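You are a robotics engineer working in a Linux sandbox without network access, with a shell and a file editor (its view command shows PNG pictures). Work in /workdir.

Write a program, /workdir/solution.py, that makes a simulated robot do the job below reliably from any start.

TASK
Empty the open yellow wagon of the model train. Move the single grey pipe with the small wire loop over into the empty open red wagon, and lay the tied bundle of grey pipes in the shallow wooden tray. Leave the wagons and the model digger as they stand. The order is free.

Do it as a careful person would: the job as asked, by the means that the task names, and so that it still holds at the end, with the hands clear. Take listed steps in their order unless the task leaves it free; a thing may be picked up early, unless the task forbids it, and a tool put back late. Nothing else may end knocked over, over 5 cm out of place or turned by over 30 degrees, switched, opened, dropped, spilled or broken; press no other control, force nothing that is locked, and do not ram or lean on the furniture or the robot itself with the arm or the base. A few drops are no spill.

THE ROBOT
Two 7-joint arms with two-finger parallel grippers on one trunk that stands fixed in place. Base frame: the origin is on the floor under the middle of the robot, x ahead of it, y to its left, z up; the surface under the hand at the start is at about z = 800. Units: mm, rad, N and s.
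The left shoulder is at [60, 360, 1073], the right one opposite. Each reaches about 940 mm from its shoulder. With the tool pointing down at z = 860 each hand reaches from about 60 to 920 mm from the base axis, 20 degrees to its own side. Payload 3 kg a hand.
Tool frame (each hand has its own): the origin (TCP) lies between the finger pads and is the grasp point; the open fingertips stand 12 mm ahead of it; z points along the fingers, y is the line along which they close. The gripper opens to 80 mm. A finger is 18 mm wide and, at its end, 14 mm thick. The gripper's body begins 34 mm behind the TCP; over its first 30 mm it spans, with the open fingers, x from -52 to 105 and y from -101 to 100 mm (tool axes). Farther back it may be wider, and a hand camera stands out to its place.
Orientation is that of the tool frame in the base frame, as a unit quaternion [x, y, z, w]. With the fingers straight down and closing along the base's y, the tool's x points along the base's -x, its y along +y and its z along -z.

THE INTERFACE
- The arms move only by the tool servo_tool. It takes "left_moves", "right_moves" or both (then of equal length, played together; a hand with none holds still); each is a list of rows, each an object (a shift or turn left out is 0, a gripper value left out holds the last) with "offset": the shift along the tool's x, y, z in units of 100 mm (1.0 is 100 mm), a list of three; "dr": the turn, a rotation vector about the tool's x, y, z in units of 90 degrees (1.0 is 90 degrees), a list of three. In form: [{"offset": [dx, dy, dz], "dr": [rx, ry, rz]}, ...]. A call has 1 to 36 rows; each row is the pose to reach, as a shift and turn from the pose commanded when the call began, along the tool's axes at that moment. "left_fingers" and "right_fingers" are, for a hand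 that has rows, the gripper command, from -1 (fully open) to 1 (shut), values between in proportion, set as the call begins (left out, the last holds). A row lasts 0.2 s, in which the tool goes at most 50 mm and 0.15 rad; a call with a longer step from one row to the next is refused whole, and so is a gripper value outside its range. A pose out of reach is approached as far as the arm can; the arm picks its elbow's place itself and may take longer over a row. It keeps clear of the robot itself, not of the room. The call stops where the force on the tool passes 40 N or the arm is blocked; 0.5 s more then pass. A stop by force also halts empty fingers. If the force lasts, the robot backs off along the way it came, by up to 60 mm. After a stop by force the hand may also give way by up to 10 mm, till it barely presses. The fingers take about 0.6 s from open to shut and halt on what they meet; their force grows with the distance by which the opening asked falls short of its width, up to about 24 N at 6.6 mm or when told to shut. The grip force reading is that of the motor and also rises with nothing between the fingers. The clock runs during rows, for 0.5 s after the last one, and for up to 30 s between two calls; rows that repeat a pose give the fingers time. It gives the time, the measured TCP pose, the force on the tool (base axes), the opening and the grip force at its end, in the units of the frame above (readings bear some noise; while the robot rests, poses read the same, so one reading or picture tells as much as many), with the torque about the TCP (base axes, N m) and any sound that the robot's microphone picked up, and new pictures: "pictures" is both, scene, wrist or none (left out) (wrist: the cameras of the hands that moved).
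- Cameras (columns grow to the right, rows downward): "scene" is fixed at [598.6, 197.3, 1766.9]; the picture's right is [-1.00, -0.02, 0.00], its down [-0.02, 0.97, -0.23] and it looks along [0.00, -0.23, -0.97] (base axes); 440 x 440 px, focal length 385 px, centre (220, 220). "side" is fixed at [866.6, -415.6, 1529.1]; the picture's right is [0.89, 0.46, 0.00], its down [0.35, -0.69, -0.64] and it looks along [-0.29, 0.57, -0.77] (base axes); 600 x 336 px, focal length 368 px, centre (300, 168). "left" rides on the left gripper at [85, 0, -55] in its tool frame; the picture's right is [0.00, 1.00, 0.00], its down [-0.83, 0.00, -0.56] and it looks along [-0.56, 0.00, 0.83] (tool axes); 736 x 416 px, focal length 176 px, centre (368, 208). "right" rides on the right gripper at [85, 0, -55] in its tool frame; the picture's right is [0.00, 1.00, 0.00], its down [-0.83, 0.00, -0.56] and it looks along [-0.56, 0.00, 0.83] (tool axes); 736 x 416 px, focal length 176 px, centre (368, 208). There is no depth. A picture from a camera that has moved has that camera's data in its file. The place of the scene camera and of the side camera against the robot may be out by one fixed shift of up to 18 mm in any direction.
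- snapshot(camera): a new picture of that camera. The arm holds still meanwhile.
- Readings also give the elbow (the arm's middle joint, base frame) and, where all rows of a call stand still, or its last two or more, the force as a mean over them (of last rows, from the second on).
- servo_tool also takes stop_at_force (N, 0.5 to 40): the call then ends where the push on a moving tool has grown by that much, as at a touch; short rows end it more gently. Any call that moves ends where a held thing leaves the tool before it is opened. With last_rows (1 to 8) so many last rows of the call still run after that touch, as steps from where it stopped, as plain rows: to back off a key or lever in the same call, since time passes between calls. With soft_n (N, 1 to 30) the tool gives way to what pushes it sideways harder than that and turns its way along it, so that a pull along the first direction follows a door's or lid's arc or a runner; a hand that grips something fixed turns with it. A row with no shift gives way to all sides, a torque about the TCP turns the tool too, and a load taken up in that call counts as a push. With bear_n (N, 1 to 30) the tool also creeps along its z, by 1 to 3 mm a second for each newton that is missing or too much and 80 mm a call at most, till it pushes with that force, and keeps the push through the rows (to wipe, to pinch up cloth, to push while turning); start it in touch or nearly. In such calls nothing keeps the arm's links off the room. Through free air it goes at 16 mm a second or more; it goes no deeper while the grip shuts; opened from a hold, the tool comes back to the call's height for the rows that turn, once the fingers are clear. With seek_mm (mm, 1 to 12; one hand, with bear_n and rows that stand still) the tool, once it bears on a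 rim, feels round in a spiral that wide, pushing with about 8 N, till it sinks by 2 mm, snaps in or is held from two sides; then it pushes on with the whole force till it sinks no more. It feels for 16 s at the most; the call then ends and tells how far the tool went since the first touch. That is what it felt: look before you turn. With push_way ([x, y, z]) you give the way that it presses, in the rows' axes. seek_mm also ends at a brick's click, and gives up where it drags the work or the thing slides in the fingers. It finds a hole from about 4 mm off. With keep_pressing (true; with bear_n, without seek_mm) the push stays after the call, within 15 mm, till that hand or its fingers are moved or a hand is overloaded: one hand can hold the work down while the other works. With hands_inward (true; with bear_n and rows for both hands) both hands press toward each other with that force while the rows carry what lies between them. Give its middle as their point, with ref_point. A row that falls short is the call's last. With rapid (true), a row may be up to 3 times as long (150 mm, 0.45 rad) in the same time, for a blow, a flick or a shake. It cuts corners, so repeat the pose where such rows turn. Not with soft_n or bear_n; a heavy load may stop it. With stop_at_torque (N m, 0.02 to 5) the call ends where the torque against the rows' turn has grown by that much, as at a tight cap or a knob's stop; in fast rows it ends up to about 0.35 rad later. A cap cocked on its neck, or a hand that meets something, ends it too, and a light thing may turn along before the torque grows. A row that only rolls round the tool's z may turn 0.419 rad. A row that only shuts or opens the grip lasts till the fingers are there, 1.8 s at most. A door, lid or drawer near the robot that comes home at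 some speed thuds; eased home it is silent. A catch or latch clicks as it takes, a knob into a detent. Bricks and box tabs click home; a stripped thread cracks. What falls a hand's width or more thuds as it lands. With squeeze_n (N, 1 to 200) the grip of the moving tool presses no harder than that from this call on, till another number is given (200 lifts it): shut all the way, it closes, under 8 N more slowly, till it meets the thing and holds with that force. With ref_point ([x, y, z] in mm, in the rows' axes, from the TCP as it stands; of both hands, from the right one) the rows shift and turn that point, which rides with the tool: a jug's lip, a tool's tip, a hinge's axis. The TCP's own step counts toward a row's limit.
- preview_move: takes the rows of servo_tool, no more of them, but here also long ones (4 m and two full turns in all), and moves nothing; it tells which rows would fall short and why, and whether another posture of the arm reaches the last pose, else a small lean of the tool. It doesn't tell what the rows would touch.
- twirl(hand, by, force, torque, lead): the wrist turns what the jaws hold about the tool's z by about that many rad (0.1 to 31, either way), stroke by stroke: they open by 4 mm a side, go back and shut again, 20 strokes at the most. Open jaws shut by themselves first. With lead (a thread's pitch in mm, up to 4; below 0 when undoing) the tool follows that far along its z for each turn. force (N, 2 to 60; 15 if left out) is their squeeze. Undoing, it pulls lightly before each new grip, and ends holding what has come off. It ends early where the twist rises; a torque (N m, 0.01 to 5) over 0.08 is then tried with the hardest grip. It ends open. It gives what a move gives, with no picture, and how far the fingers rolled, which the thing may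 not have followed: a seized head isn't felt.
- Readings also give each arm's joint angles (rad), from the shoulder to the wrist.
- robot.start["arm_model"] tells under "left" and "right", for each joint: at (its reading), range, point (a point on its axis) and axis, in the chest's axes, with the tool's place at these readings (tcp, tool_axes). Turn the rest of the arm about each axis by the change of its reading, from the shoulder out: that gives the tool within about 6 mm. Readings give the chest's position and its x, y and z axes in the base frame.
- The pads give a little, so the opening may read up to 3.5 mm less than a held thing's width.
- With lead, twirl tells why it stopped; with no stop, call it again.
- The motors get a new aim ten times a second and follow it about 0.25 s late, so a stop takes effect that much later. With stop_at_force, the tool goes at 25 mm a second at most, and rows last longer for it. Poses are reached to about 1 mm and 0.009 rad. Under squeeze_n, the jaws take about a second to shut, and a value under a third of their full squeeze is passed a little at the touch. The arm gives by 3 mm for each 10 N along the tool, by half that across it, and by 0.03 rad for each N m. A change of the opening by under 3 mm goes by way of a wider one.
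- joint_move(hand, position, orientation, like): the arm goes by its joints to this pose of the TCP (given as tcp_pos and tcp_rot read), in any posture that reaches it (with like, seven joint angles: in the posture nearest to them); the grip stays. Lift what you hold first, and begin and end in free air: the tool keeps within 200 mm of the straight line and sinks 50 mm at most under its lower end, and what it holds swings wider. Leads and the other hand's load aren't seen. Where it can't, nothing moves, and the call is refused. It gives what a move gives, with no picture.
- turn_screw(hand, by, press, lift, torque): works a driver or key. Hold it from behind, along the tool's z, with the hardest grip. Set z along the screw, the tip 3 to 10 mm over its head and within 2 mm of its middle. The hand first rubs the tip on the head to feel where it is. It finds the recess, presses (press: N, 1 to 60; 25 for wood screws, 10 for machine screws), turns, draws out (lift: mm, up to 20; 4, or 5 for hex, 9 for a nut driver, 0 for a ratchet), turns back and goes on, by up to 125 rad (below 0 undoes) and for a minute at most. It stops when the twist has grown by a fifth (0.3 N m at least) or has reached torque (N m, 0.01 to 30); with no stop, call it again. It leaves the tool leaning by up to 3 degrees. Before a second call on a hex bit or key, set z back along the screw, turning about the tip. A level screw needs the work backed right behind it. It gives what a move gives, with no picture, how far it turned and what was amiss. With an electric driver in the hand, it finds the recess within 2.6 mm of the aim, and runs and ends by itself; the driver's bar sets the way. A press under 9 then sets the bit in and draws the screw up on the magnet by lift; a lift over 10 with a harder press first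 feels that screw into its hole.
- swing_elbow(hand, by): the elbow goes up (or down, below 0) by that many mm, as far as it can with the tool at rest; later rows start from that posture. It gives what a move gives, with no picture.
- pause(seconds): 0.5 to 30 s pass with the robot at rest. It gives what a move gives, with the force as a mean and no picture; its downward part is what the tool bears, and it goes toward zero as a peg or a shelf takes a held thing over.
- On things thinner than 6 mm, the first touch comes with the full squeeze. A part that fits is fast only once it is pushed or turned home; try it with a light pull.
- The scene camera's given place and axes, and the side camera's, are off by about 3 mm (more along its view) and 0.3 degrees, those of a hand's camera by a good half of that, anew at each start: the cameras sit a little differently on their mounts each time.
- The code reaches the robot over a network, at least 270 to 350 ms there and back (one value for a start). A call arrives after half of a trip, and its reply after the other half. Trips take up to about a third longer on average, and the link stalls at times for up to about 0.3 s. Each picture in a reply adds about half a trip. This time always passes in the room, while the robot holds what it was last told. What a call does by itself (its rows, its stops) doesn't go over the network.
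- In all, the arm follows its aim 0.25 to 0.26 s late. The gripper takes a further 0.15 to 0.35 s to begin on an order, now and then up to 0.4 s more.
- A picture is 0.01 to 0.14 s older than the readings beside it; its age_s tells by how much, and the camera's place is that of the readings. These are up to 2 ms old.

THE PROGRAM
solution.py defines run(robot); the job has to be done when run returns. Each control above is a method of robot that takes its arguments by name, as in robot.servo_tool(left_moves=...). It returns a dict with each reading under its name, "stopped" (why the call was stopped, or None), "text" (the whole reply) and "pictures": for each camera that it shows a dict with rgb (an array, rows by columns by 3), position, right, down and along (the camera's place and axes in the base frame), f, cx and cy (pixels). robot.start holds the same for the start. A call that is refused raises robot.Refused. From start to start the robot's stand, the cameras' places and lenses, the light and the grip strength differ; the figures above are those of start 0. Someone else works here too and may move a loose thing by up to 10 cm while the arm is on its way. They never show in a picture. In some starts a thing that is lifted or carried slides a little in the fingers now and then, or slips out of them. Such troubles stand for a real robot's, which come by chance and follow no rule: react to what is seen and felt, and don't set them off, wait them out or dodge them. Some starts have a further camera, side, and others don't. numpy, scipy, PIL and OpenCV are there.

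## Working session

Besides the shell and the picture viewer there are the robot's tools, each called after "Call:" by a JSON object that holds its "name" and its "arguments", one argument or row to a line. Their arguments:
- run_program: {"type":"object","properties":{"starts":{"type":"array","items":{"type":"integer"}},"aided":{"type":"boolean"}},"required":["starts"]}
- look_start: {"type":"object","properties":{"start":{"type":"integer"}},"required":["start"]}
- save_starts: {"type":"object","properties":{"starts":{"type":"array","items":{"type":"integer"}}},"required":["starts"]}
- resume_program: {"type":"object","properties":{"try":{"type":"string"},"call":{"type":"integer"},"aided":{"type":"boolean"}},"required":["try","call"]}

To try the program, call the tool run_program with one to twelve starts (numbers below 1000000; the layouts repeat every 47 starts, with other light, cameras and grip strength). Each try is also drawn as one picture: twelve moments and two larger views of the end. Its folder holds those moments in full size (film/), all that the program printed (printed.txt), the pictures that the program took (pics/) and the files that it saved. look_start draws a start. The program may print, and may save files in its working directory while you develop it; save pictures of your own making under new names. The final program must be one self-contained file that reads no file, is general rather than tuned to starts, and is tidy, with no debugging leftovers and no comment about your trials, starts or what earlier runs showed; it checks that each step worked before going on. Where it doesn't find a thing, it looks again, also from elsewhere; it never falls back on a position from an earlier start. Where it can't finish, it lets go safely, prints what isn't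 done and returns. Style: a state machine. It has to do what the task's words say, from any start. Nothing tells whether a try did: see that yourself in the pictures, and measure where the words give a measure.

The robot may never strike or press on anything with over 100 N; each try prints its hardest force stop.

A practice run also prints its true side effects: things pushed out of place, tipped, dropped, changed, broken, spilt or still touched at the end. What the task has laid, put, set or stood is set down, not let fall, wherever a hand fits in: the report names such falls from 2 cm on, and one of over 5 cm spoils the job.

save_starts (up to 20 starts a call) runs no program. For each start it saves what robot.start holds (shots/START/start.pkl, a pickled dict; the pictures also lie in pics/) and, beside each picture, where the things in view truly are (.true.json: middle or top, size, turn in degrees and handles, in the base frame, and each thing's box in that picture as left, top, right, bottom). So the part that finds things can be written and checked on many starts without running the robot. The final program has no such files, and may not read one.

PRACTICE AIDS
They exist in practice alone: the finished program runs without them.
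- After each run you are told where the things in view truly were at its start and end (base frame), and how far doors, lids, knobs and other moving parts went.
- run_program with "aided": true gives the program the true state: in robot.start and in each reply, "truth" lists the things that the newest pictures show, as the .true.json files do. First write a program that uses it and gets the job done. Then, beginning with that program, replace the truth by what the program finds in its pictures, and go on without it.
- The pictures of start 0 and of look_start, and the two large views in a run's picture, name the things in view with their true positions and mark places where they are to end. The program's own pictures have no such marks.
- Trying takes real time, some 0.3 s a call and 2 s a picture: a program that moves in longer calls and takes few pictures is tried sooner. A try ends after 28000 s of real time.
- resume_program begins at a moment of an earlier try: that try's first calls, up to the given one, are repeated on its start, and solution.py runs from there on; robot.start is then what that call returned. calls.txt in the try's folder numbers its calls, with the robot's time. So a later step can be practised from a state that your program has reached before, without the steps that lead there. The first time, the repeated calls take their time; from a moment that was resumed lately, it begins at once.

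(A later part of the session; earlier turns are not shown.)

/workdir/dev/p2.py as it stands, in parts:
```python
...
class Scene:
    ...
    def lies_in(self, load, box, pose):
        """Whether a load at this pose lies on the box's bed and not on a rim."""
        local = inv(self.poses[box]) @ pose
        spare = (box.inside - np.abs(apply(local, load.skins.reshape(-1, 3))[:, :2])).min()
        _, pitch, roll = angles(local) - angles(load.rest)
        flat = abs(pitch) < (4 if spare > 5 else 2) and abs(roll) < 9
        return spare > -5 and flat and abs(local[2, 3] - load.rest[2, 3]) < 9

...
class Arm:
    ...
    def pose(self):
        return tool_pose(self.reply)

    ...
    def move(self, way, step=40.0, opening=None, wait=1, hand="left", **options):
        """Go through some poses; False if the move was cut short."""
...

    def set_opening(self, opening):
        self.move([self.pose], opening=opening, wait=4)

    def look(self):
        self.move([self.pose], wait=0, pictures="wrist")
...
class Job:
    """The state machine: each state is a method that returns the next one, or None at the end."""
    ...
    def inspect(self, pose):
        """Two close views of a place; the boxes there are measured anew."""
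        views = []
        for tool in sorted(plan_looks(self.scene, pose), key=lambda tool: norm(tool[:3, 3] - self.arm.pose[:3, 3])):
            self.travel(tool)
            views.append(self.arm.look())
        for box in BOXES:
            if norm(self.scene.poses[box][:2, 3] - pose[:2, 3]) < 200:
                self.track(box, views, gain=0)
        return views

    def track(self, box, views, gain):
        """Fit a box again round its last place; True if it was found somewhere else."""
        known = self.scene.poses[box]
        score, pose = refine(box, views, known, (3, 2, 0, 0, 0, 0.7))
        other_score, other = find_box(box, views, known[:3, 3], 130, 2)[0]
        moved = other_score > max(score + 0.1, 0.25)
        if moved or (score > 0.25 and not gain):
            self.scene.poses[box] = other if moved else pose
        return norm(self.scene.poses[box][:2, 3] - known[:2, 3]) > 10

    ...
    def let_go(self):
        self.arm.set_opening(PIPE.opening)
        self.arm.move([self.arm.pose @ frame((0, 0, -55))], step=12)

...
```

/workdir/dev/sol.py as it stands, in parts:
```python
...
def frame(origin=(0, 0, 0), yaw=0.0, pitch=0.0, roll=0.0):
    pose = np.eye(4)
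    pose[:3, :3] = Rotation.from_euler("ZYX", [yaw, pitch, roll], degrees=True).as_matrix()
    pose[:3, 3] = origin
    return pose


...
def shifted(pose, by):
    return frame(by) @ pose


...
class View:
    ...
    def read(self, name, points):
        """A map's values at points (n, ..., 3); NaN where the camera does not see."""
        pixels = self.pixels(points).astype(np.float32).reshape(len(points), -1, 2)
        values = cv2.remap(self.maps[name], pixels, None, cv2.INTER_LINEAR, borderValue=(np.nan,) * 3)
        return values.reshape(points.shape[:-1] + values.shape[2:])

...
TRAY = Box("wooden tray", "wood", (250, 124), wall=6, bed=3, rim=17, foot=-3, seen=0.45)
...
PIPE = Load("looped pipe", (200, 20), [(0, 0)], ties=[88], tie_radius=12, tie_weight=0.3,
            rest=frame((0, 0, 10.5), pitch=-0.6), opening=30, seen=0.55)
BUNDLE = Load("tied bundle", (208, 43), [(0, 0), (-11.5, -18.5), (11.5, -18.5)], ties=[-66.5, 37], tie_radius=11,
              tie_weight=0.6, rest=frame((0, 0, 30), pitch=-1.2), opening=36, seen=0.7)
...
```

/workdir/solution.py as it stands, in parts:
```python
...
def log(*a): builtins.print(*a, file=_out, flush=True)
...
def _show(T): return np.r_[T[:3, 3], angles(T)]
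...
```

```bash
cd /workdir/dev && sed -n 480,560p p2.py; echo ------; cat mk.sh; echo -----; cat inj.py; echo ----; cat inj2.py; echo ----; cat summ.py; ls
```

```text
    def plan_way(self):
        spot = toward_camera(self.scene.poses[self.goal]) @ self.grasp.spot
        self.route = plan_carry(self.scene, self.load, self.arm.pose @ inv(self.hold), spot, self.grasp)

    def carry(self):
        """Carry the load a short leg, then check that it is still held and how it hangs."""
        tools = [carrying_pose(self.load, pose, ground, self.hold) for pose, ground in self.route[:3]]
        lifting = tools[0][2, 3] - self.arm.pose[2, 3] > 20
        tools = tools[:1] if lifting else tools
        del self.route[:len(tools)]
        done = self.arm.move(tools, step=8 if lifting else 25)
        view = self.arm.look()
        self.scene.poses[self.load] = held = self.arm.pose @ inv(self.grasp.hold)
        if not self.arm.holding:
            raise Trouble(f"the {self.load.name} slipped out of the fingers")
        if not done:
            raise Trouble(f"the hand was stopped while it carried the {self.load.name}")
        if self.load.round:
            pivot = frame((self.grasp.along, 0, 0))
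            self.hold = pivot @ frame(pitch=sag(view, held, self.grasp.along)) @ inv(pivot) @ self.grasp.hold
        if not self.route and self.track(self.goal, [view], gain=1):
            self.plan_way()
        return self.carry if self.route else self.lower

    def lower(self):
        """Set the load down by touch."""
        down = toward_camera(self.scene.poses[self.goal]) @ self.grasp.spot @ self.grasp.hold
        if self.arm.move([shifted(down, (0, 0, 14))], step=10, stop_at_force=2.5):
            self.arm.move([shifted(down, (0, 0, -14))], step=2.5, stop_at_force=2.5)
        self.scene.poses[self.load] = self.arm.pose @ inv(self.grasp.hold)
        self.let_go()
        return self.choose

    def let_go(self):
        self.arm.set_opening(PIPE.opening)
        self.arm.move([self.arm.pose @ frame((0, 0, -55))], step=12)

    def stand_loop_up(self):
        """Roll the pipe a little under the shut fingertips; they bear on its leading side, or it would slide."""
        self.rollings += 1
        scene, pose = self.scene, toward_camera(self.scene.poses[PIPE])
        side = np.sign(self.roll * pose[:3, 1] @ scene.poses[PIPE][:3, 1])
        touch = pose @ frame(roll=-10 * side) @ hand_down((86, -3 * side, RADIUS + tip_depth(21)), 0, 21)
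        stroke = pose[:3, 1] * 15 * side
        end, above = shifted(touch, stroke), frame((0, 0, -20))
        tools, obstacles = (touch, touch @ above, end, end @ above), scene.close_by(PIPE, pose)
        cramped = any(tightness(tool, 0, obstacles) > TOO_TIGHT or not scene.allows(tool) for tool in tools)
        if cramped or not scene.lies_in(PIPE, RED, shifted(pose, stroke * 1.5)):
            return self.approach
        self.travel(touch @ above, 0)
        self.arm.ease(shifted(touch, (0, 0, 5)))
        if not self.arm.move([shifted(touch, (0, 0, -5))], step=1.5, stop_at_force=1.5):
            down = -self.arm.pose[2, :3]
            self.arm.move([shifted(self.arm.pose, stroke)], step=1, bear_n=2.5, push_way=down.tolist())
        self.arm.go([self.arm.pose @ above], step=10)
        return self.choose

    def recover(self):
        """Put down whatever is held, free the hand, and begin again with a fresh look."""
        if self.arm.holding:
            self.arm.move([shifted(self.arm.pose, (0, 0, TABLE - self.arm.pose[2, 3]))], step=5, stop_at_force=2.5)
            self.let_go()
        elif self.arm.pose[2, 3] < TABLE + 120:
            self.arm.move([self.arm.pose @ frame((0, 0, -35))], step=12)
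        if self.troubles >= MOST_TROUBLES:
            return self.withdraw
        return self.choose if self.surveys else self.park

    def withdraw(self):
        """End with the hand clear of everything."""
        if self.surveys:
            self.travel(hand_down((*STATIONS[0], HIGH), 180))


def run(robot):
    Job(robot).run()
------
#!/bin/bash
cd /workdir/dev; cat p1.py p2.py > sol.py
if [ "$1" = final ]; then cp sol.py ../solution.py; else cat sol.py wrap.py $1 > ../solution.py; fi
-----
import os, zlib
def prelude(job):
    """Dev only: open the fingers once in mid-carry, to practise the recovery."""
    log('CWD', os.getcwd())
    seed = zlib.crc32(job.robot.start['pictures']['left']['rgb'].tobytes())
    rng = np.random.default_rng(seed)
    todo = {PIPE: int(rng.integers(1, 8))}
    if WHICH == 'both': todo[BUNDLE] = int(rng.integers(1, 9))
    if WHICH == 'bundle': todo = {BUNDLE: int(rng.integers(1, 9))}
    log('INJECT', {k.name: v for k, v in todo.items()})
    carry = Job.carry
    def dropping(self):
        if self.load in todo:
            todo[self.load] -= 1
            if todo[self.load] < 0:
                del todo[self.load]; log('   DROP'); self.arm.set_opening(34); self.arm.set_opening(0)
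        return carry(self)
    Job.carry = dropping
    lower = Job.lower
    def lowering(self):
        if self.load in todo:
            del todo[self.load]; log('   DROP'); self.arm.set_opening(34); self.arm.set_opening(0)
        return lower(self)
    Job.lower = lowering
WHICH = 'both'
----
import os
def prelude(job):
    """Dev only: roll the placed pipe on purpose."""
    start = int(os.getcwd().split('start')[-1])
    todo = [[1, 1, -1, -1, -1, -1, 1, 1], [-1, -1, 1, 1, 1, 1, -1, -1]][start % 2]
    real = loop_roll
    def fake(views, pose):
        real(views, pose); job.rollings = 0
        log('   FORCED', todo[:1])
        if todo: job.wanted = todo.pop(0); return 99
        return 0
    globals()['loop_roll'] = fake
    roll = Job.stand_loop_up
    def rolling(self):
        self.roll = self.wanted; return roll(self)
    Job.stand_loop_up = rolling
----
import sys,glob,re,itertools
ab=dict(PARK='',SURVEY='Su',SCAN='Sc',CHOOSE='',LOCATE='L',SEARCH='SEARCH',APPROACH='A',GRIP='G',CARRY='c',LOWER='D',STAND_LOOP_UP='ROLL',RECOVER='REC',WITHDRAW='W')
for d in sorted(glob.glob(f'/workdir/runs/{sys.argv[1]}_start*'),key=lambda d:int(d.split('start')[1])):
    T=open(d+'/out.txt').read().split('\n'); seq=[]; extra=[]; last=None
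    for l in T:
        w=l.split(' ')
        if w[0] in ab:
            if len(w)>2 and w[0]=='LOCATE' and w[2]!=last: last=w[2]; seq.append('|'+last[0]+':')
            seq.append(ab[w[0]])
        if 'GRASP' in l: extra.append(re.sub(r'\s+',' ',l.split('way')[0].replace('GRASP','').replace('spot','')).replace('.','').replace('180','').strip() if 0 else re.sub(r'\s+',' ',l.split('way')[0][9:]).replace('. ',' ').replace('.]',']').replace('[ ','['))
    s=''.join(k+(str(n) if n>1 else '')+' ' for k,n in ((k,len(list(g))) for k,g in itertools.groupby(x for x in seq if x)))
    f=lambda key,rx: ' '.join(re.search(rx,l).group(1) for l in T if key in l)
    print(d.split('/')[-1],s)
    print('    load',f('find_load',r'\] (-?[\d.]+)'),'| roll',f('loop_roll',r'loop_roll (\S+)'),'| sag',max([float(x) for x in f(' sag ',r'sag (\S+)').split()] or [0]),'| cloud',f('CLOUD',r'(\d+)'),'|',*[e for e in dict.fromkeys(extra) if e.strip() not in ('[0 0 6 0 0 180] spot [0 0]','[78 0 6 0 14 180] spot [11 8]')])
aided1.py
aided2_body.py
base.py
cloud0.pkl
colstat.py
common.py
data.py
dump.py
ev.py
inj.py
inj2.py
loops.pkl
m0.png
m1.png
m2.png
mk.sh
mont.py
p1.py
p2.py
roll_body.py
rolls.sh
see.py
sol.py
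st.py
stereo_body.py
summ.py
t1.py
t10.py
t11.py
t12.py
t13.py
t14.py
t15.py
t16.py
t17.py
t18.py
t19.py
t2.py
t20.py
t21.py
t22.py
t23.py
t3.py
t4.py
t5.py
t6.py
t7.py
t8.py
t9.py
vis.py
wrap.py
z.png
```

```bash
cd /workdir && grep -n -i "force\b\|stopped\|Trouble\|STATE" runs/019_start29/out.txt | head -150; wc -l runs/019_start29/out.txt; ls runs/019_start29
```

```text
58:  32 move t73.3 [626.6 181.6 920.9  89.8   0.9 179.9] o0.2 g26.5 F[0.3, 0.4, 0.3] stopped in row 6 (left hand): the held thing left the tool; the commanded pose is now the measured one
62:PRINT Trouble: the tied bundle slipped out of the fingers.
127:  66 moveG t131.9 [ 400.5 -151.2  847.1   90.4    0.3 -180. ] o18.7 g35.6 F[-0.5, 0.6, 1.9] stopped in row 5 (left hand): the force on the tool changed by as much as was asked; the commanded pose now li
189:PRINT Trouble: the looped pipe slipped out of the fingers.
225:  118 moveG t259.6 [642.4 231.  869.1  88.   19.8 173.6] o29.8 g0.0 F[0.1, 0.0, 0.3] stopped in row 2 (left hand): the force on the tool changed by as much as was asked; the commanded pose now li
236:  123 look t268.0 [639.5 190.4 903.6  88.1  20.8 173.5] o0.0 g27.7 F[-0.6, 0.0, -0.1] stopped in row 1 (left hand): the held thing left the tool; the commanded pose is now the measured one
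238:PRINT Trouble: the looped pipe slipped out of the fingers.
259:  134 moveG t315.8 [639.2 196.9 868.3  90.9  12.8 173.8] o29.8 g0.1 F[-0.3, 0.7, 0.4] stopped in row 3 (left hand): the force on the tool changed by as much as was asked; the commanded pose now li
263:  136 move t320.4 [638.8 195.4 903.5  90.9  12.8 174. ] o0.1 g28.0 F[-0.3, 0.2, -0.6] stopped in row 6 (left hand): the held thing left the tool; the commanded pose is now the measured one
265:PRINT Trouble: the looped pipe slipped out of the fingers.
286:  148 moveG t368.9 [637.2 190.5 868.3  91.7  13.4 174. ] o30.3 g0.1 F[0.1, 0.1, 0.4] stopped in row 3 (left hand): the force on the tool changed by as much as was asked; the commanded pose now li
318:  161 moveG t390.9 [641.9 -40.2 867.   89.2   6.9 174.2] o19.1 g36.0 F[1.1, -0.7, 0.1] stopped in row 9 (left hand): the force on the tool changed by as much as was asked; the commanded pose now li
320:  162 move t392.3 [641.9 -40.5 867.5  89.2   6.9 174.3] o30.5 g0.6 F[-1.7, -0.5, 3.2] stopped in row 1 (left hand): the force on the tool passed its limit at 40 N (the readings are from after the 
349 runs/019_start29/out.txt
calls.txt
cloud.npy
film
film.png
log.pkl
out.txt
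pics
printed.txt
solution.py
```

```bash
cd /workdir && sed -n 186,349p runs/019_start29/out.txt | cut -c1-260
```

```text
CARRY looped pipe
  96 move t202.4 [ 639.9  170.3  902.9   90.3   19.9 -179.9] o0.0 g28.2 F[-0.7, 0.0, 0.6] 
  97 look t203.5 [ 639.9  170.6  902.9   90.3   19.9 -179.9] o0.0 g28.0 F[-0.5, -0.2, -0.2] 
PRINT Trouble: the looped pipe slipped out of the fingers.
RECOVER looped pipe
  98 move t205.3 [ 640.1  182.9  935.5   90.3   19.9 -179.9] o0.0 g27.8 F[-0.2, 0.4, -0.4] 
CHOOSE looped pipe
   KNOWN yel[645.2 173.2 -89.4] red[ 642.9 -128.6  -90. ] woo[ 400.7 -150.9  -89.4] tie[ 395.1 -152.2  833.   -89.4   -1.2    0. ] loo[640.2  92.4 905.   90.2   6.    0.1]
LOCATE looped pipe
  99 move t207.2 [ 677.8   92.9 1041.4   90.4   -0.4  179.8] o79.7 g0.1 F[-0.8, -0.4, -0.4] 
  100 look t208.3 [ 677.7   93.1 1041.4   90.4   -0.3  179.7] o79.7 g0.1 F[0.4, 0.3, 0.3] 
  101 move t209.9 [ 603.3   90.9 1041.8   90.     0.2  180. ] o79.7 g0.2 F[0.5, -0.6, -0.7] 
  102 look t210.9 [ 603.6   90.9 1041.5   90.     0.  -179.8] o79.7 g0.1 F[0.3, 0.7, -0.2] 
    find_box yellow [645.6 179.3 -89.8] 0.39 0.29
    find_load [648.1 149.5 862.3 -90.3  -3.6  -0. ] 1.01 1.01 1.01 1.01 1.00 1.00
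   KNOWN yel[645.5 179.3 -89.7] red[ 642.9 -128.6  -90. ] woo[ 400.7 -150.9  -89.4] tie[ 395.1 -152.2  833.   -89.4   -1.2    0. ] loo[648.1 149.5 865.  -90.3  -3.6  -0. ]
LOCATE looped pipe
  103 move t216.6 [ 609.7  152.6  997.6   89.9    0.1 -179.9] o79.7 g0.0 F[0.0, -0.1, -0.1] 
  104 look t217.6 [ 609.6  152.3  997.6   89.9    0.  -179.8] o79.7 g0.1 F[-0.3, 0.8, -0.4] 
  105 move t219.3 [ 684.6  147.5  998.    89.4    0.1 -179.9] o79.7 g0.1 F[-0.7, 0.6, 0.1] 
  106 look t220.3 [684.3 147.5 998.3  89.4   0.2 180. ] o79.7 g0.1 F[-0.7, 0.1, -0.3] 
    find_box yellow [645.9 182.1 -89.6] 0.40 0.27
    find_load [647.9 152.4 864.8 -90.5  -5.4   0. ] 1.12 1.12 1.12 1.12 1.04 1.04
   KNOWN yel[645.9 182.1 -89.6] red[ 642.9 -128.6  -90. ] woo[ 400.7 -150.9  -89.4] tie[ 395.1 -152.2  833.   -89.4   -1.2    0. ] loo[647.9 152.4 867.4 -90.5  -5.4   0. ]
APPROACH looped pipe
  107 move t244.2 [650.  231.7 913.3  88.2  19.3 173.4] o29.9 g0.1 F[-0.2, 1.0, -0.7] 
  108 look t245.2 [650.  231.6 913.4  88.2  19.3 173.4] o29.9 g0.0 F[0.1, 0.5, 0.6] 
   GRASP [ 78.    0.8   7.5  -1.5  13.9 173.8] spot [11.  8.] way [647.8 235.  912.3] [647.8 232.3 884.3] [647.8 231.6 876.4] [639.8 231.6 876.4] [643.8 230.8 867.5]
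GRIP looped pipe
  109 moveG t247.8 [647.  233.3 883.7  87.8  19.4 173.6] o29.9 g0.1 F[-0.5, -0.5, 0.2] 
  110 moveG t249.1 [647.  233.5 884.6  87.8  19.4 173.6] o29.9 g0.1 F[-0.1, 0.5, 0.2] 
  111 moveG t250.3 [648.  233.2 884.6  88.3  19.3 173.6] o29.9 g0.1 F[0.9, 0.3, -0.1] 
  112 moveG t251.7 [647.6 230.9 875.7  87.7  19.3 173.5] o29.9 g0.1 F[0.2, -0.3, 0.2] 
  113 moveG t252.9 [647.1 231.3 876.1  88.1  19.3 173.9] o29.9 g0.1 F[-0.5, 0.1, 0.2] 
  114 moveG t254.2 [648.1 231.2 876.2  88.1  19.3 173.9] o29.9 g0.1 F[0.0, 0.4, 0.6] 
  115 moveG t255.6 [639.2 232.9 876.5  88.1  19.3 173.4] o29.9 g0.1 F[-0.2, -0.2, -0.1] 
      TRUTH pipe with the small wire loop [651.0, 155.0, 875.0] -90.0 36
  116 moveG t256.8 [640.3 231.6 876.5  88.1  19.3 173.4] o29.9 g0.0 F[0.4, 0.4, -0.1] 
  117 moveG t258.0 [640.4 231.6 876.5  87.7  19.3 174. ] o29.9 g0.0 F[-0.6, 0.6, 0.5] 
  118 moveG t259.6 [642.4 231.  869.1  88.   19.8 173.6] o29.8 g0.0 F[0.1, 0.0, 0.3] stopped in row 2 (left hand): the force on the tool changed by as much as was asked; the commanded pose now li
  119 move t261.8 [642.3 230.9 869.2  88.   19.8 173.6] o19.2 g35.9 F[0.9, -0.2, 0.5] 
      TRUTH pipe with the small wire loop [650.0, 155.0, 875.0] -90.0 42
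CARRY looped pipe
  120 move t264.0 [643.3 230.6 904.4  88.   19.8 173.6] o19.2 g35.4 F[1.1, -0.3, -0.9] 
      TRUTH pipe with the small wire loop [650.0, 154.0, 910.0] -90.0 42
  121 look t265.1 [643.2 230.6 904.2  88.   19.8 173.6] o19.2 g36.2 F[0.2, 0.2, -1.2] 
    sag 2.25
CARRY looped pipe
  122 move t266.9 [639.4 190.1 903.5  88.   20.8 173.5] o0.9 g0.1 F[-0.2, -0.7, 0.6] 
      TRUTH pipe with the small wire loop [641.0, 116.0, 877.0] -89.0 20
  123 look t268.0 [639.5 190.4 903.6  88.1  20.8 173.5] o0.0 g27.7 F[-0.6, 0.0, -0.1] stopped in row 1 (left hand): the held thing left the tool; the commanded pose is now the measured one
      TRUTH pipe with the small wire loop [646.0, 116.0, 876.0] -89.0 36
PRINT Trouble: the looped pipe slipped out of the fingers.
RECOVER looped pipe
  124 move t269.8 [636.4 203.4 935.4  88.1  20.8 173.5] o0.0 g27.8 F[-0.6, 0.7, -0.4] 
CHOOSE looped pipe
   KNOWN yel[645.9 182.1 -89.6] red[ 642.9 -128.6  -90. ] woo[ 400.7 -150.9  -89.4] tie[ 395.1 -152.2  833.   -89.4   -1.2    0. ] loo[639.8 112.1 905.5  89.6   6.9  -0.1]
LOCATE looped pipe
  125 move t271.7 [ 602.6  112.5 1040.3   89.8   -0.2 -179.9] o79.7 g0.0 F[-0.9, 0.3, 1.1] 
  126 look t272.8 [ 602.9  112.6 1040.2   89.8   -0.1 -179.9] o79.7 g0.0 F[0.4, 0.7, 0.4] 
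  127 move t274.6 [ 678.1  113.1 1040.7   89.4   -0.1  179.9] o79.7 g0.0 F[-0.6, 0.6, -0.2] 
  128 look t275.6 [ 678.1  113.1 1040.6   89.4   -0.1  179.9] o79.7 g0.0 F[0.1, -0.7, 0.5] 
    find_box yellow [644.7 179.3 -89.4] 0.43 0.33
    find_load [641.1 112.9 865.3 -88.5  -5.8   0.1] 1.03 1.03 1.03 1.03 0.96 0.96
   KNOWN yel[644.7 179.3 -89.5] red[ 642.9 -128.6  -90. ] woo[ 400.7 -150.9  -89.4] tie[ 395.1 -152.2  833.   -89.4   -1.2    0. ] loo[641.1 112.9 868.  -88.5  -5.8   0.1]
APPROACH looped pipe
  129 move t307.8 [635.8 201.1 913.8  90.9  12.8 173.8] o29.8 g0.0 F[-0.2, -0.5, -0.4] 
  130 look t308.9 [635.7 200.7 914.   90.8  12.7 173.9] o29.8 g0.1 F[0.2, 0.2, 0.5] 
   GRASP [ 84.    0.8   7.5  -0.7   7.  174. ] spot [11.  8.] way [637.8 201.7 911.7] [638.  198.8 883. ] [638.  197.2 867. ]
GRIP looped pipe
  131 moveG t311.5 [637.6 197.5 881.2  90.8  12.7 173.9] o29.8 g0.1 F[0.6, 0.2, -0.1] 
  132 moveG t312.7 [638.4 198.2 881.9  90.7  12.8 173.5] o29.8 g0.0 F[-0.4, 0.8, 0.3] 
  133 moveG t314.0 [637.4 198.6 883.   90.9  12.8 173.8] o29.8 g0.0 F[0.4, 0.4, 0.2] 
  134 moveG t315.8 [639.2 196.9 868.3  90.9  12.8 173.8] o29.8 g0.1 F[-0.3, 0.7, 0.4] stopped in row 3 (left hand): the force on the tool changed by as much as was asked; the commanded pose now li
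  135 move t318.0 [639.2 196.9 868.3  90.9  12.8 173.8] o19.6 g35.9 F[0.4, 0.4, 0.5] 
      TRUTH pipe with the small wire loop [648.0, 116.0, 876.0] -88.0 37
CARRY looped pipe
  136 move t320.4 [638.8 195.4 903.5  90.9  12.8 174. ] o0.1 g28.0 F[-0.3, 0.2, -0.6] stopped in row 6 (left hand): the held thing left the tool; the commanded pose is now the measured one
  137 look t321.4 [638.7 195.4 903.4  90.9  12.7 173.9] o0.1 g28.1 F[0.4, 0.0, 0.3] 
PRINT Trouble: the looped pipe slipped out of the fingers.
RECOVER looped pipe
  138 move t323.3 [634.4 202.9 936.9  90.9  12.7 173.9] o0.1 g27.8 F[0.1, 0.0, 0.9] 
CHOOSE looped pipe
   KNOWN yel[644.7 179.3 -89.5] red[ 642.9 -128.6  -90. ] woo[ 400.7 -150.9  -89.4] tie[ 395.1 -152.2  833.   -89.4   -1.2    0. ] loo[641.9 111.1 904.4  91.6   5.8   0. ]
LOCATE looped pipe
  139 move t325.2 [ 603.3  111.1 1040.1   91.5    0.   179.8] o80.2 g0.0 F[0.1, -0.6, 0.4] 
  140 look t326.2 [ 603.4  111.3 1039.8   91.5    0.1  179.8] o80.2 g0.1 F[0.9, -0.8, 0.1] 
  141 move t328.0 [ 679.5  112.4 1039.6   91.9   -0.  -179.7] o80.2 g0.2 F[0.2, 0.1, 1.1] 
  142 look t329.1 [ 679.4  112.3 1039.    91.9   -0.  -179.7] o80.2 g0.1 F[-0.7, 0.0, -0.8] 
    find_box yellow [644.7 179.9 -89.5] 0.43 0.33
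    find_load [641.8 113.4 864.8 -87.6  -6.1  -0.1] 1.02 1.02 1.02 1.02 0.95 0.95
   KNOWN yel[644.7 179.8 -89.5] red[ 642.9 -128.6  -90. ] woo[ 400.7 -150.9  -89.4] tie[ 395.1 -152.2  833.   -89.4   -1.2    0. ] loo[641.8 113.4 867.4 -87.6  -6.1  -0.1]
APPROACH looped pipe
  143 move t361.1 [638.2 196.1 911.4  91.7  13.1 173.8] o30.3 g0.0 F[0.2, 0.1, 1.2] 
  144 look t362.1 [638.3 195.9 911.5  91.7  13.  173.9] o30.3 g0.0 F[-0.6, -0.6, 0.7] 
   GRASP [ 78.    0.8   7.5  -0.7   7.  174. ] spot [11.  0.] way [637.6 196.5 911.2] [637.7 193.4 882.5] [637.7 191.7 866.5]
GRIP looped pipe
  145 moveG t364.6 [638.9 193.8 881.8  91.7  13.  173.9] o30.3 g0.1 F[-0.5, 0.5, 0.6] 
  146 moveG t365.9 [638.3 193.5 882.7  91.7  13.  173.9] o30.3 g0.1 F[-0.6, 0.1, 0.0] 
  147 moveG t367.1 [638.4 193.5 882.7  91.7  13.  173.9] o30.3 g0.1 F[-0.4, -0.8, 0.1] 
  148 moveG t368.9 [637.2 190.5 868.3  91.7  13.4 174. ] o30.3 g0.1 F[0.1, 0.1, 0.4] stopped in row 3 (left hand): the force on the tool changed by as much as was asked; the commanded pose now li
  149 move t371.1 [637.1 190.6 868.4  91.7  13.6 174. ] o19.7 g36.5 F[0.4, -0.5, 0.1] 
      TRUTH pipe with the small wire loop [647.0, 116.0, 876.0] -87.0 39
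CARRY looped pipe
  150 move t373.2 [636.9 190.6 905.   91.7  13.4 174. ] o19.6 g35.8 F[-0.4, 0.4, -0.5] 
      TRUTH pipe with the small wire loop [647.0, 116.0, 912.0] -88.0 42
  151 look t374.3 [636.9 190.6 904.8  91.7  13.4 174. ] o19.6 g36.1 F[0.7, -0.1, -0.1] 
    sag 3.0
CARRY looped pipe
  152 move t376.1 [638.7 151.8 904.5  90.5  14.3 173.8] o19.6 g36.3 F[-0.2, -0.4, -0.1] 
      TRUTH pipe with the small wire loop [647.0, 77.0, 913.0] -89.0 41
  153 look t377.2 [638.7 151.9 904.5  90.5  14.3 173.8] o19.6 g35.9 F[0.3, -0.3, 0.7] 
    sag 2.75
CARRY looped pipe
  154 move t379.2 [643.   88.5 904.   89.2  13.8 174. ] o19.6 g35.3 F[0.1, 0.5, -1.5] 
      TRUTH pipe with the small wire loop [650.0, 13.0, 911.0] -90.0 42
  155 look t380.2 [642.9  88.4 903.9  89.2  13.8 174. ] o19.6 g35.9 F[0.3, -0.5, -0.4] 
    sag 2.75
CARRY looped pipe
  156 move t382.0 [642.3  25.7 902.7  89.2  11.6 173.5] o19.6 g36.5 F[0.7, 0.5, -0.3] 
      TRUTH pipe with the small wire loop [649.0, -50.0, 907.0] -90.0 41
  157 look t383.1 [642.5  25.2 902.6  89.3  11.6 173.5] o19.6 g35.6 F[-0.1, 0.5, 0.4] 
    sag 2.5
CARRY looped pipe
  158 move t384.9 [642.5 -37.5 902.7  89.4   9.7 174.1] o19.6 g36.1 F[-0.1, 0.6, -0.7] 
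      TRUTH pipe with the small wire loop [649.0, -113.0, 905.0] -90.0 42
  159 look t385.9 [642.6 -37.3 902.9  89.4   9.7 174.1] o19.6 g35.9 F[0.6, 0.2, 0.4] 
    sag 2.75
    find_box red [ 646.4 -129.7  -91.1] 0.36 0.36
LOWER looped pipe
  160 moveG t388.2 [641.3 -40.5 884.1  89.4   6.6 173.8] o19.6 g35.8 F[-0.1, 0.3, -0.6] 
      TRUTH pipe with the small wire loop [648.0, -116.0, 882.0] -90.0 41
  161 moveG t390.9 [641.9 -40.2 867.   89.2   6.9 174.2] o19.1 g36.0 F[1.1, -0.7, 0.1] stopped in row 9 (left hand): the force on the tool changed by as much as was asked; the commanded pose now li
      TRUTH pipe with the small wire loop [648.0, -115.0, 869.0] -90.0 43
  162 move t392.3 [641.9 -40.5 867.5  89.2   6.9 174.3] o30.5 g0.6 F[-1.7, -0.5, 3.2] stopped in row 1 (left hand): the force on the tool passed its limit at 40 N (the readings are from after the 
      TRUTH pipe with the small wire loop [645.0, -126.0, 869.0] -90.0 36
      TRUTH red wagon [643.0, -137.0, 840.0] -90.0 0
  163 move t394.4 [635.5 -33.4 922.5  89.2   6.9 174.2] o30.2 g0.0 F[0.0, 0.4, 0.5] 
   KNOWN yel[644.7 179.8 -89.5] red[ 642.9 -128.6  -90. ] woo[ 400.7 -150.9  -89.4] tie[ 395.1 -152.2  833.   -89.4   -1.2    0. ] loo[ 642.5 -118.2  859.4   89.9   -0.1    0.2]
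CHOOSE looped pipe
   KNOWN yel[644.7 179.8 -89.5] red[ 642.9 -128.6  -90. ] woo[ 400.7 -150.9  -89.4] tie[ 395.1 -152.2  833.   -89.4   -1.2    0. ] loo[ 642.5 -118.2  859.4   89.9   -0.1    0.2]
LOCATE looped pipe
  164 move t397.4 [681.1   2.1 993.6  89.8   0.  180. ] o79.5 g0.0 F[-0.2, 0.5, -0.4] 
  165 look t398.5 [681.1   2.1 993.8  89.8   0.  180. ] o79.5 g0.0 F[-0.2, 0.7, 0.7] 
  166 move t402.0 [ 513.5 -117.8  994.    89.8   -0.2 -180. ] o79.5 g0.0 F[0.2, 0.1, 0.4] 
  167 look t403.0 [ 513.6 -117.9  993.9   89.8    0.   180. ] o79.5 g0.2 F[0.0, 0.5, -0.2] 
    find_box red [ 642.6 -139.5  -90. ] 0.61 0.31
    find_load [ 640.2 -129.3  859.3  -90.2   -1.2    0. ] 0.86 0.86 0.81 0.81 0.81 0.81
    loop_lying loop_roll 0
   KNOWN yel[644.7 179.8 -89.5] red[ 642.6 -139.5  -89.9] woo[ 400.7 -150.9  -89.4] tie[ 395.1 -152.2  833.   -89.4   -1.2    0. ] loo[ 640.2 -129.3  862.5  -90.2   -0.6    0. ]
CHOOSE looped pipe
   KNOWN yel[644.7 179.8 -89.5] red[ 642.6 -139.5  -89.9] woo[ 400.7 -150.9  -89.4] tie[ 395.1 -152.2  833.   -89.4   -1.2    0. ] loo[ 640.2 -129.3  862.5  -90.2   -0.6    0. ]
LOCATE tied bundle
  168 move t410.8 [ 434.9 -152.2  968.4   90.4    0.  -180. ] o79.5 g0.1 F[0.2, -0.3, -0.4] 
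  169 look t411.9 [ 434.9 -152.1  968.4   90.4    0.  -180. ] o79.5 g0.0 F[0.4, -0.3, -0.7] 
  170 move t413.5 [ 355.7 -153.6  968.5   90.8    0.2 -180. ] o79.5 g0.1 F[-0.2, -0.4, -0.1] 
  171 look t414.6 [ 356.1 -153.4  968.1   90.8    0.2 -180. ] o79.5 g0.0 F[-0.6, 0.3, 0.2] 
    find_box wood [ 400.9 -150.5  -89.4] 0.67 0.67
    find_load [ 394.8 -152.   833.5  -89.5   -1.1    1.6] 1.16 1.16 1.16 0.96 0.76 0.76
   KNOWN yel[644.7 179.8 -89.5] red[ 642.6 -139.5  -89.9] woo[ 400.9 -150.5  -89.4] tie[ 394.8 -152.   833.   -89.5   -1.2   -0. ] loo[ 640.2 -129.3  862.5  -90.2   -0.6    0. ]
CHOOSE tied bundle
   KNOWN yel[644.7 179.8 -89.5] red[ 642.6 -139.5  -89.9] woo[ 400.9 -150.5  -89.4] tie[ 394.8 -152.   833.   -89.5   -1.2   -0. ] loo[ 640.2 -129.3  862.5  -90.2   -0.6    0. ]
WITHDRAW tied bundle
  172 move t425.5 [ 450.9  150.6 1099.8  179.9   -0.2  179.9] o79.5 g0.1 F[-0.6, -0.1, -0.4] 
```

```bash
cd /workdir && cat dev/wrap.py; cat dev/data.py
```

```text
# ================================================================ DEV WRAPPER
import builtins, pickle, time as _time, traceback
_out = open('out.txt', 'w')
def log(*a): builtins.print(*a, file=_out, flush=True)
def print(*a): builtins.print(*a); log('PRINT', *a)
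np.set_printoptions(precision=1, suppress=True, linewidth=200)
def _show(T): return np.r_[T[:3, 3], angles(T)]
LOG, STATE, K = [], ['-'], {}
class Spy:
    def __init__(s, robot): s.r = robot; s.start = robot.start; s.Refused = robot.Refused; s.n = 0
    def note(s, r, what):
        s.n += 1
        log(f"  {s.n} {what} t{r['time']} {_show(tool_pose(r))} o{r['left_opening']} g{r['left_finger_force']} F{r['left_ft_force']}", (r['stopped'] or '')[:110])
        for t in r.get('truth') or []:
            if 'size' in t and 'centre' in t:
                n = t['name']
                if n in K and (norm(np.array(K[n]['centre']) - t['centre']) > 1.5 or abs(K[n]['tilt'] - t['tilt']) > 1) or (n not in K and ('pipe' in n or n.endswith('wagon'))):
                    log('      TRUTH', n, t['centre'], t['yaw'], t['tilt'])
                K[n] = t
        return r
    def servo_tool(s, **k):
        r = s.note(s.r.servo_tool(**k), 'look' if 'pictures' in k else 'move' + ('G' if 'stop_at_force' in k else ''))
        if 'pictures' in k: r['tag'] = STATE[0]; r['n'] = s.n; LOG.append(r)
        return r
def _traced(name):
    f = getattr(Job, name)
    def g(self, *a):
        STATE[0] = name; log(name.upper(), self.load.name if self.load else ''); t = _time.process_time()
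        r = f(self, *a)
        if name in ('survey', 'choose', 'locate', 'lower'): log('   KNOWN', *[f'{k.name[:3]}{_show(v)[[0,1,3] if k in BOXES else slice(6)]}' for k, v in self.scene.poses.items()])
        if name == 'approach' and self.grasp: log('   GRASP', _show(self.grasp.hold), 'spot', self.grasp.spot[:2, 3], 'way', *[w[:3, 3] for w in self.grasp.way])
        if name == 'scan': log('   CLOUD', len(self.scene.cloud)); np.save('cloud.npy', self.scene.cloud)
        return r
    setattr(Job, name, g)
for _n in 'park survey scan choose locate search approach grip carry lower stand_loop_up recover withdraw'.split(): _traced(_n)
def _logged(name, fmt):
    f = globals()[name]
    def g(*a, **k):
        r = f(*a, **k); log('   ', name, fmt(r, a)); return r
    globals()[name] = g
_logged('find_load', lambda r, a: f'{_show(r[0][1])} ' + ' '.join(f'{s:.2f}' for s, p in r))
_logged('find_box', lambda r, a: f'{a[0].colour} {_show(r[0][1])[[0, 1, 3]]} ' + ' '.join(f'{s:.2f}' for s, p in r))
_logged('sag', lambda r, a: r)
_logged('loop_lying', lambda r, a: f'loop_roll {r}')
def run(robot):
    try:
        job = Job(Spy(robot))
        if 'prelude' in globals(): prelude(job)
        job.run()
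    except Exception:
        log(traceback.format_exc()); raise
    finally:
        pickle.dump(LOG, open('log.pkl', 'wb'))
import sys,pickle; sys.path.insert(0,'/workdir/dev')
import numpy as np
from PIL import Image, ImageDraw
np.set_printoptions(precision=1,suppress=True,linewidth=200)
def logs(run): return pickle.load(open(f'/workdir/runs/{run}/log.pkl','rb'))
R6=[f'006_start{s}' for s in (2,3,4,5,7,8,10,11,13,14,15,16)]
def tr(r,name,top=False):
    t=[t for t in r['truth'] if t['name'].startswith(name) and (('top' in t)==top) and (top or 'size' in t)]
    return t[0] if t else None
def mont(ims,cols,out='/workdir/dev/m0.png'):
    ims=[Image.fromarray(i) if isinstance(i,np.ndarray) else i for i in ims]
    w=max(i.width for i in ims); h=max(i.height for i in ims)
    M=Image.new('RGB',(w*cols,h*((len(ims)+cols-1)//cols)))
    for k,i in enumerate(ims): M.paste(i,(w*(k%cols),h*(k//cols)))
    M.save(out)
from scipy.spatial.transform import Rotation
def ang(T): return Rotation.from_matrix(T[:3,:3]).as_euler('ZYX',degrees=True)
def show(T): return np.r_[T[:3,3],ang(T)]
def by(L,tag,k=0): return [r for r in L if r['tag']==tag][k]
```

```bash
cd /workdir/dev && python3 - <<'E'
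s=open('p2.py').read()
def rep(a,b):
    global s
    assert s.count(a)==1,(a,s.count(a)); s=s.replace(a,b)
rep("""        flat = abs(pitch) < (4 if spare > 5 else 2) and abs(roll) < 9
""","""        flat = (np.abs([pitch, roll]) < ((4, 25) if spare > 5 else (2, 9))).all()
""")
rep("self.track(box, views, gain=0)","self.track(box, views)")
rep("self.track(self.goal, [view], gain=1)","self.track(self.goal, [view])")
rep("""    def track(self, box, views, gain):
        \"\"\"Fit a box again round its last place; True if it was found somewhere else.\"\"\"
""","""    def track(self, box, views):
        \"\"\"Fit a box again round its last place; True if it has moved. A slight shift is believed from two views only.\"\"\"
""")
rep("""        moved = other_score > max(score + 0.1, 0.25)
        if moved or (score > 0.25 and not gain):
            self.scene.poses[box] = other if moved else pose
""","""        if other_score > max(score + 0.1, 0.25):
            self.scene.poses[box] = other
        elif score > 0.25 and len(views) > 1:
            self.scene.poses[box] = pose
""")
rep("""    def let_go(self):
        self.arm.set_opening(PIPE.opening)
""","""    def let_go(self):
        \"\"\"Open the fingers and draw back. A slanted hand rises first, or its lower finger would open into the bed.\"\"\"
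        slant = abs(self.arm.pose[2, 1])
        self.arm.move([shifted(self.arm.pose, (0, 0, 15 * slant))], opening=PIPE.opening, wait=4)
""")
rep("""    def set_opening(self, opening):
        self.move([self.pose], opening=opening, wait=4)

""","")
rep("self.arm.set_opening(0)","self.arm.move([self.arm.pose], opening=0, wait=4)")
open('p2.py','w').write(s)
for f in ('inj.py',):
    t=open(f).read().replace("self.arm.set_opening(34); self.arm.set_opening(0)","[self.arm.move([self.arm.pose], opening=o, wait=4) for o in (34, 0)]"); open(f,'w').write(t)
t=open('inj2.py').read().replace('loop_roll','loop_lying'); open('inj2.py','w').write(t)
E
cat > inj3.py <<'E'
import os, zlib
def prelude(job):
    """Dev only: spoil the noted tray pose (as if it had been moved), and spoil the guess of each load once."""
    start = int(os.getcwd().split('start')[-1])
    rng = np.random.default_rng(start)
    todo = {'tray': True, BUNDLE: start % 2 == 0, PIPE: start % 2 == 1}
    grip = Job.grip
    def gripping(self):
        if self.load is BUNDLE and todo['tray']:
            todo['tray'] = False
            a = rng.uniform(np.pi / 2, 3 * np.pi / 2); d = rng.uniform(30, 100)
            self.scene.poses[TRAY] = shifted(self.scene.poses[TRAY], (d * np.cos(a), d * np.sin(a), 0)) @ frame(yaw=rng.uniform(-20, 20))
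            log('   SPOILED TRAY', _show(self.scene.poses[TRAY]))
        return grip(self)
    Job.grip = gripping
    locate = Job.locate
    def locating(self):
        if todo[self.load] and self.guesses and (start % 4 < 2 or self.grasps[self.load]):
            todo[self.load] = False; self.guesses = []; log('   SPOILED GUESS')
        return locate(self)
    Job.locate = locating
E
./mk.sh inj3.py && python3 -c "import ast;ast.parse(open('/workdir/solution.py').read())" && grep -n set_opening sol.py
```

```text
(no output)
```

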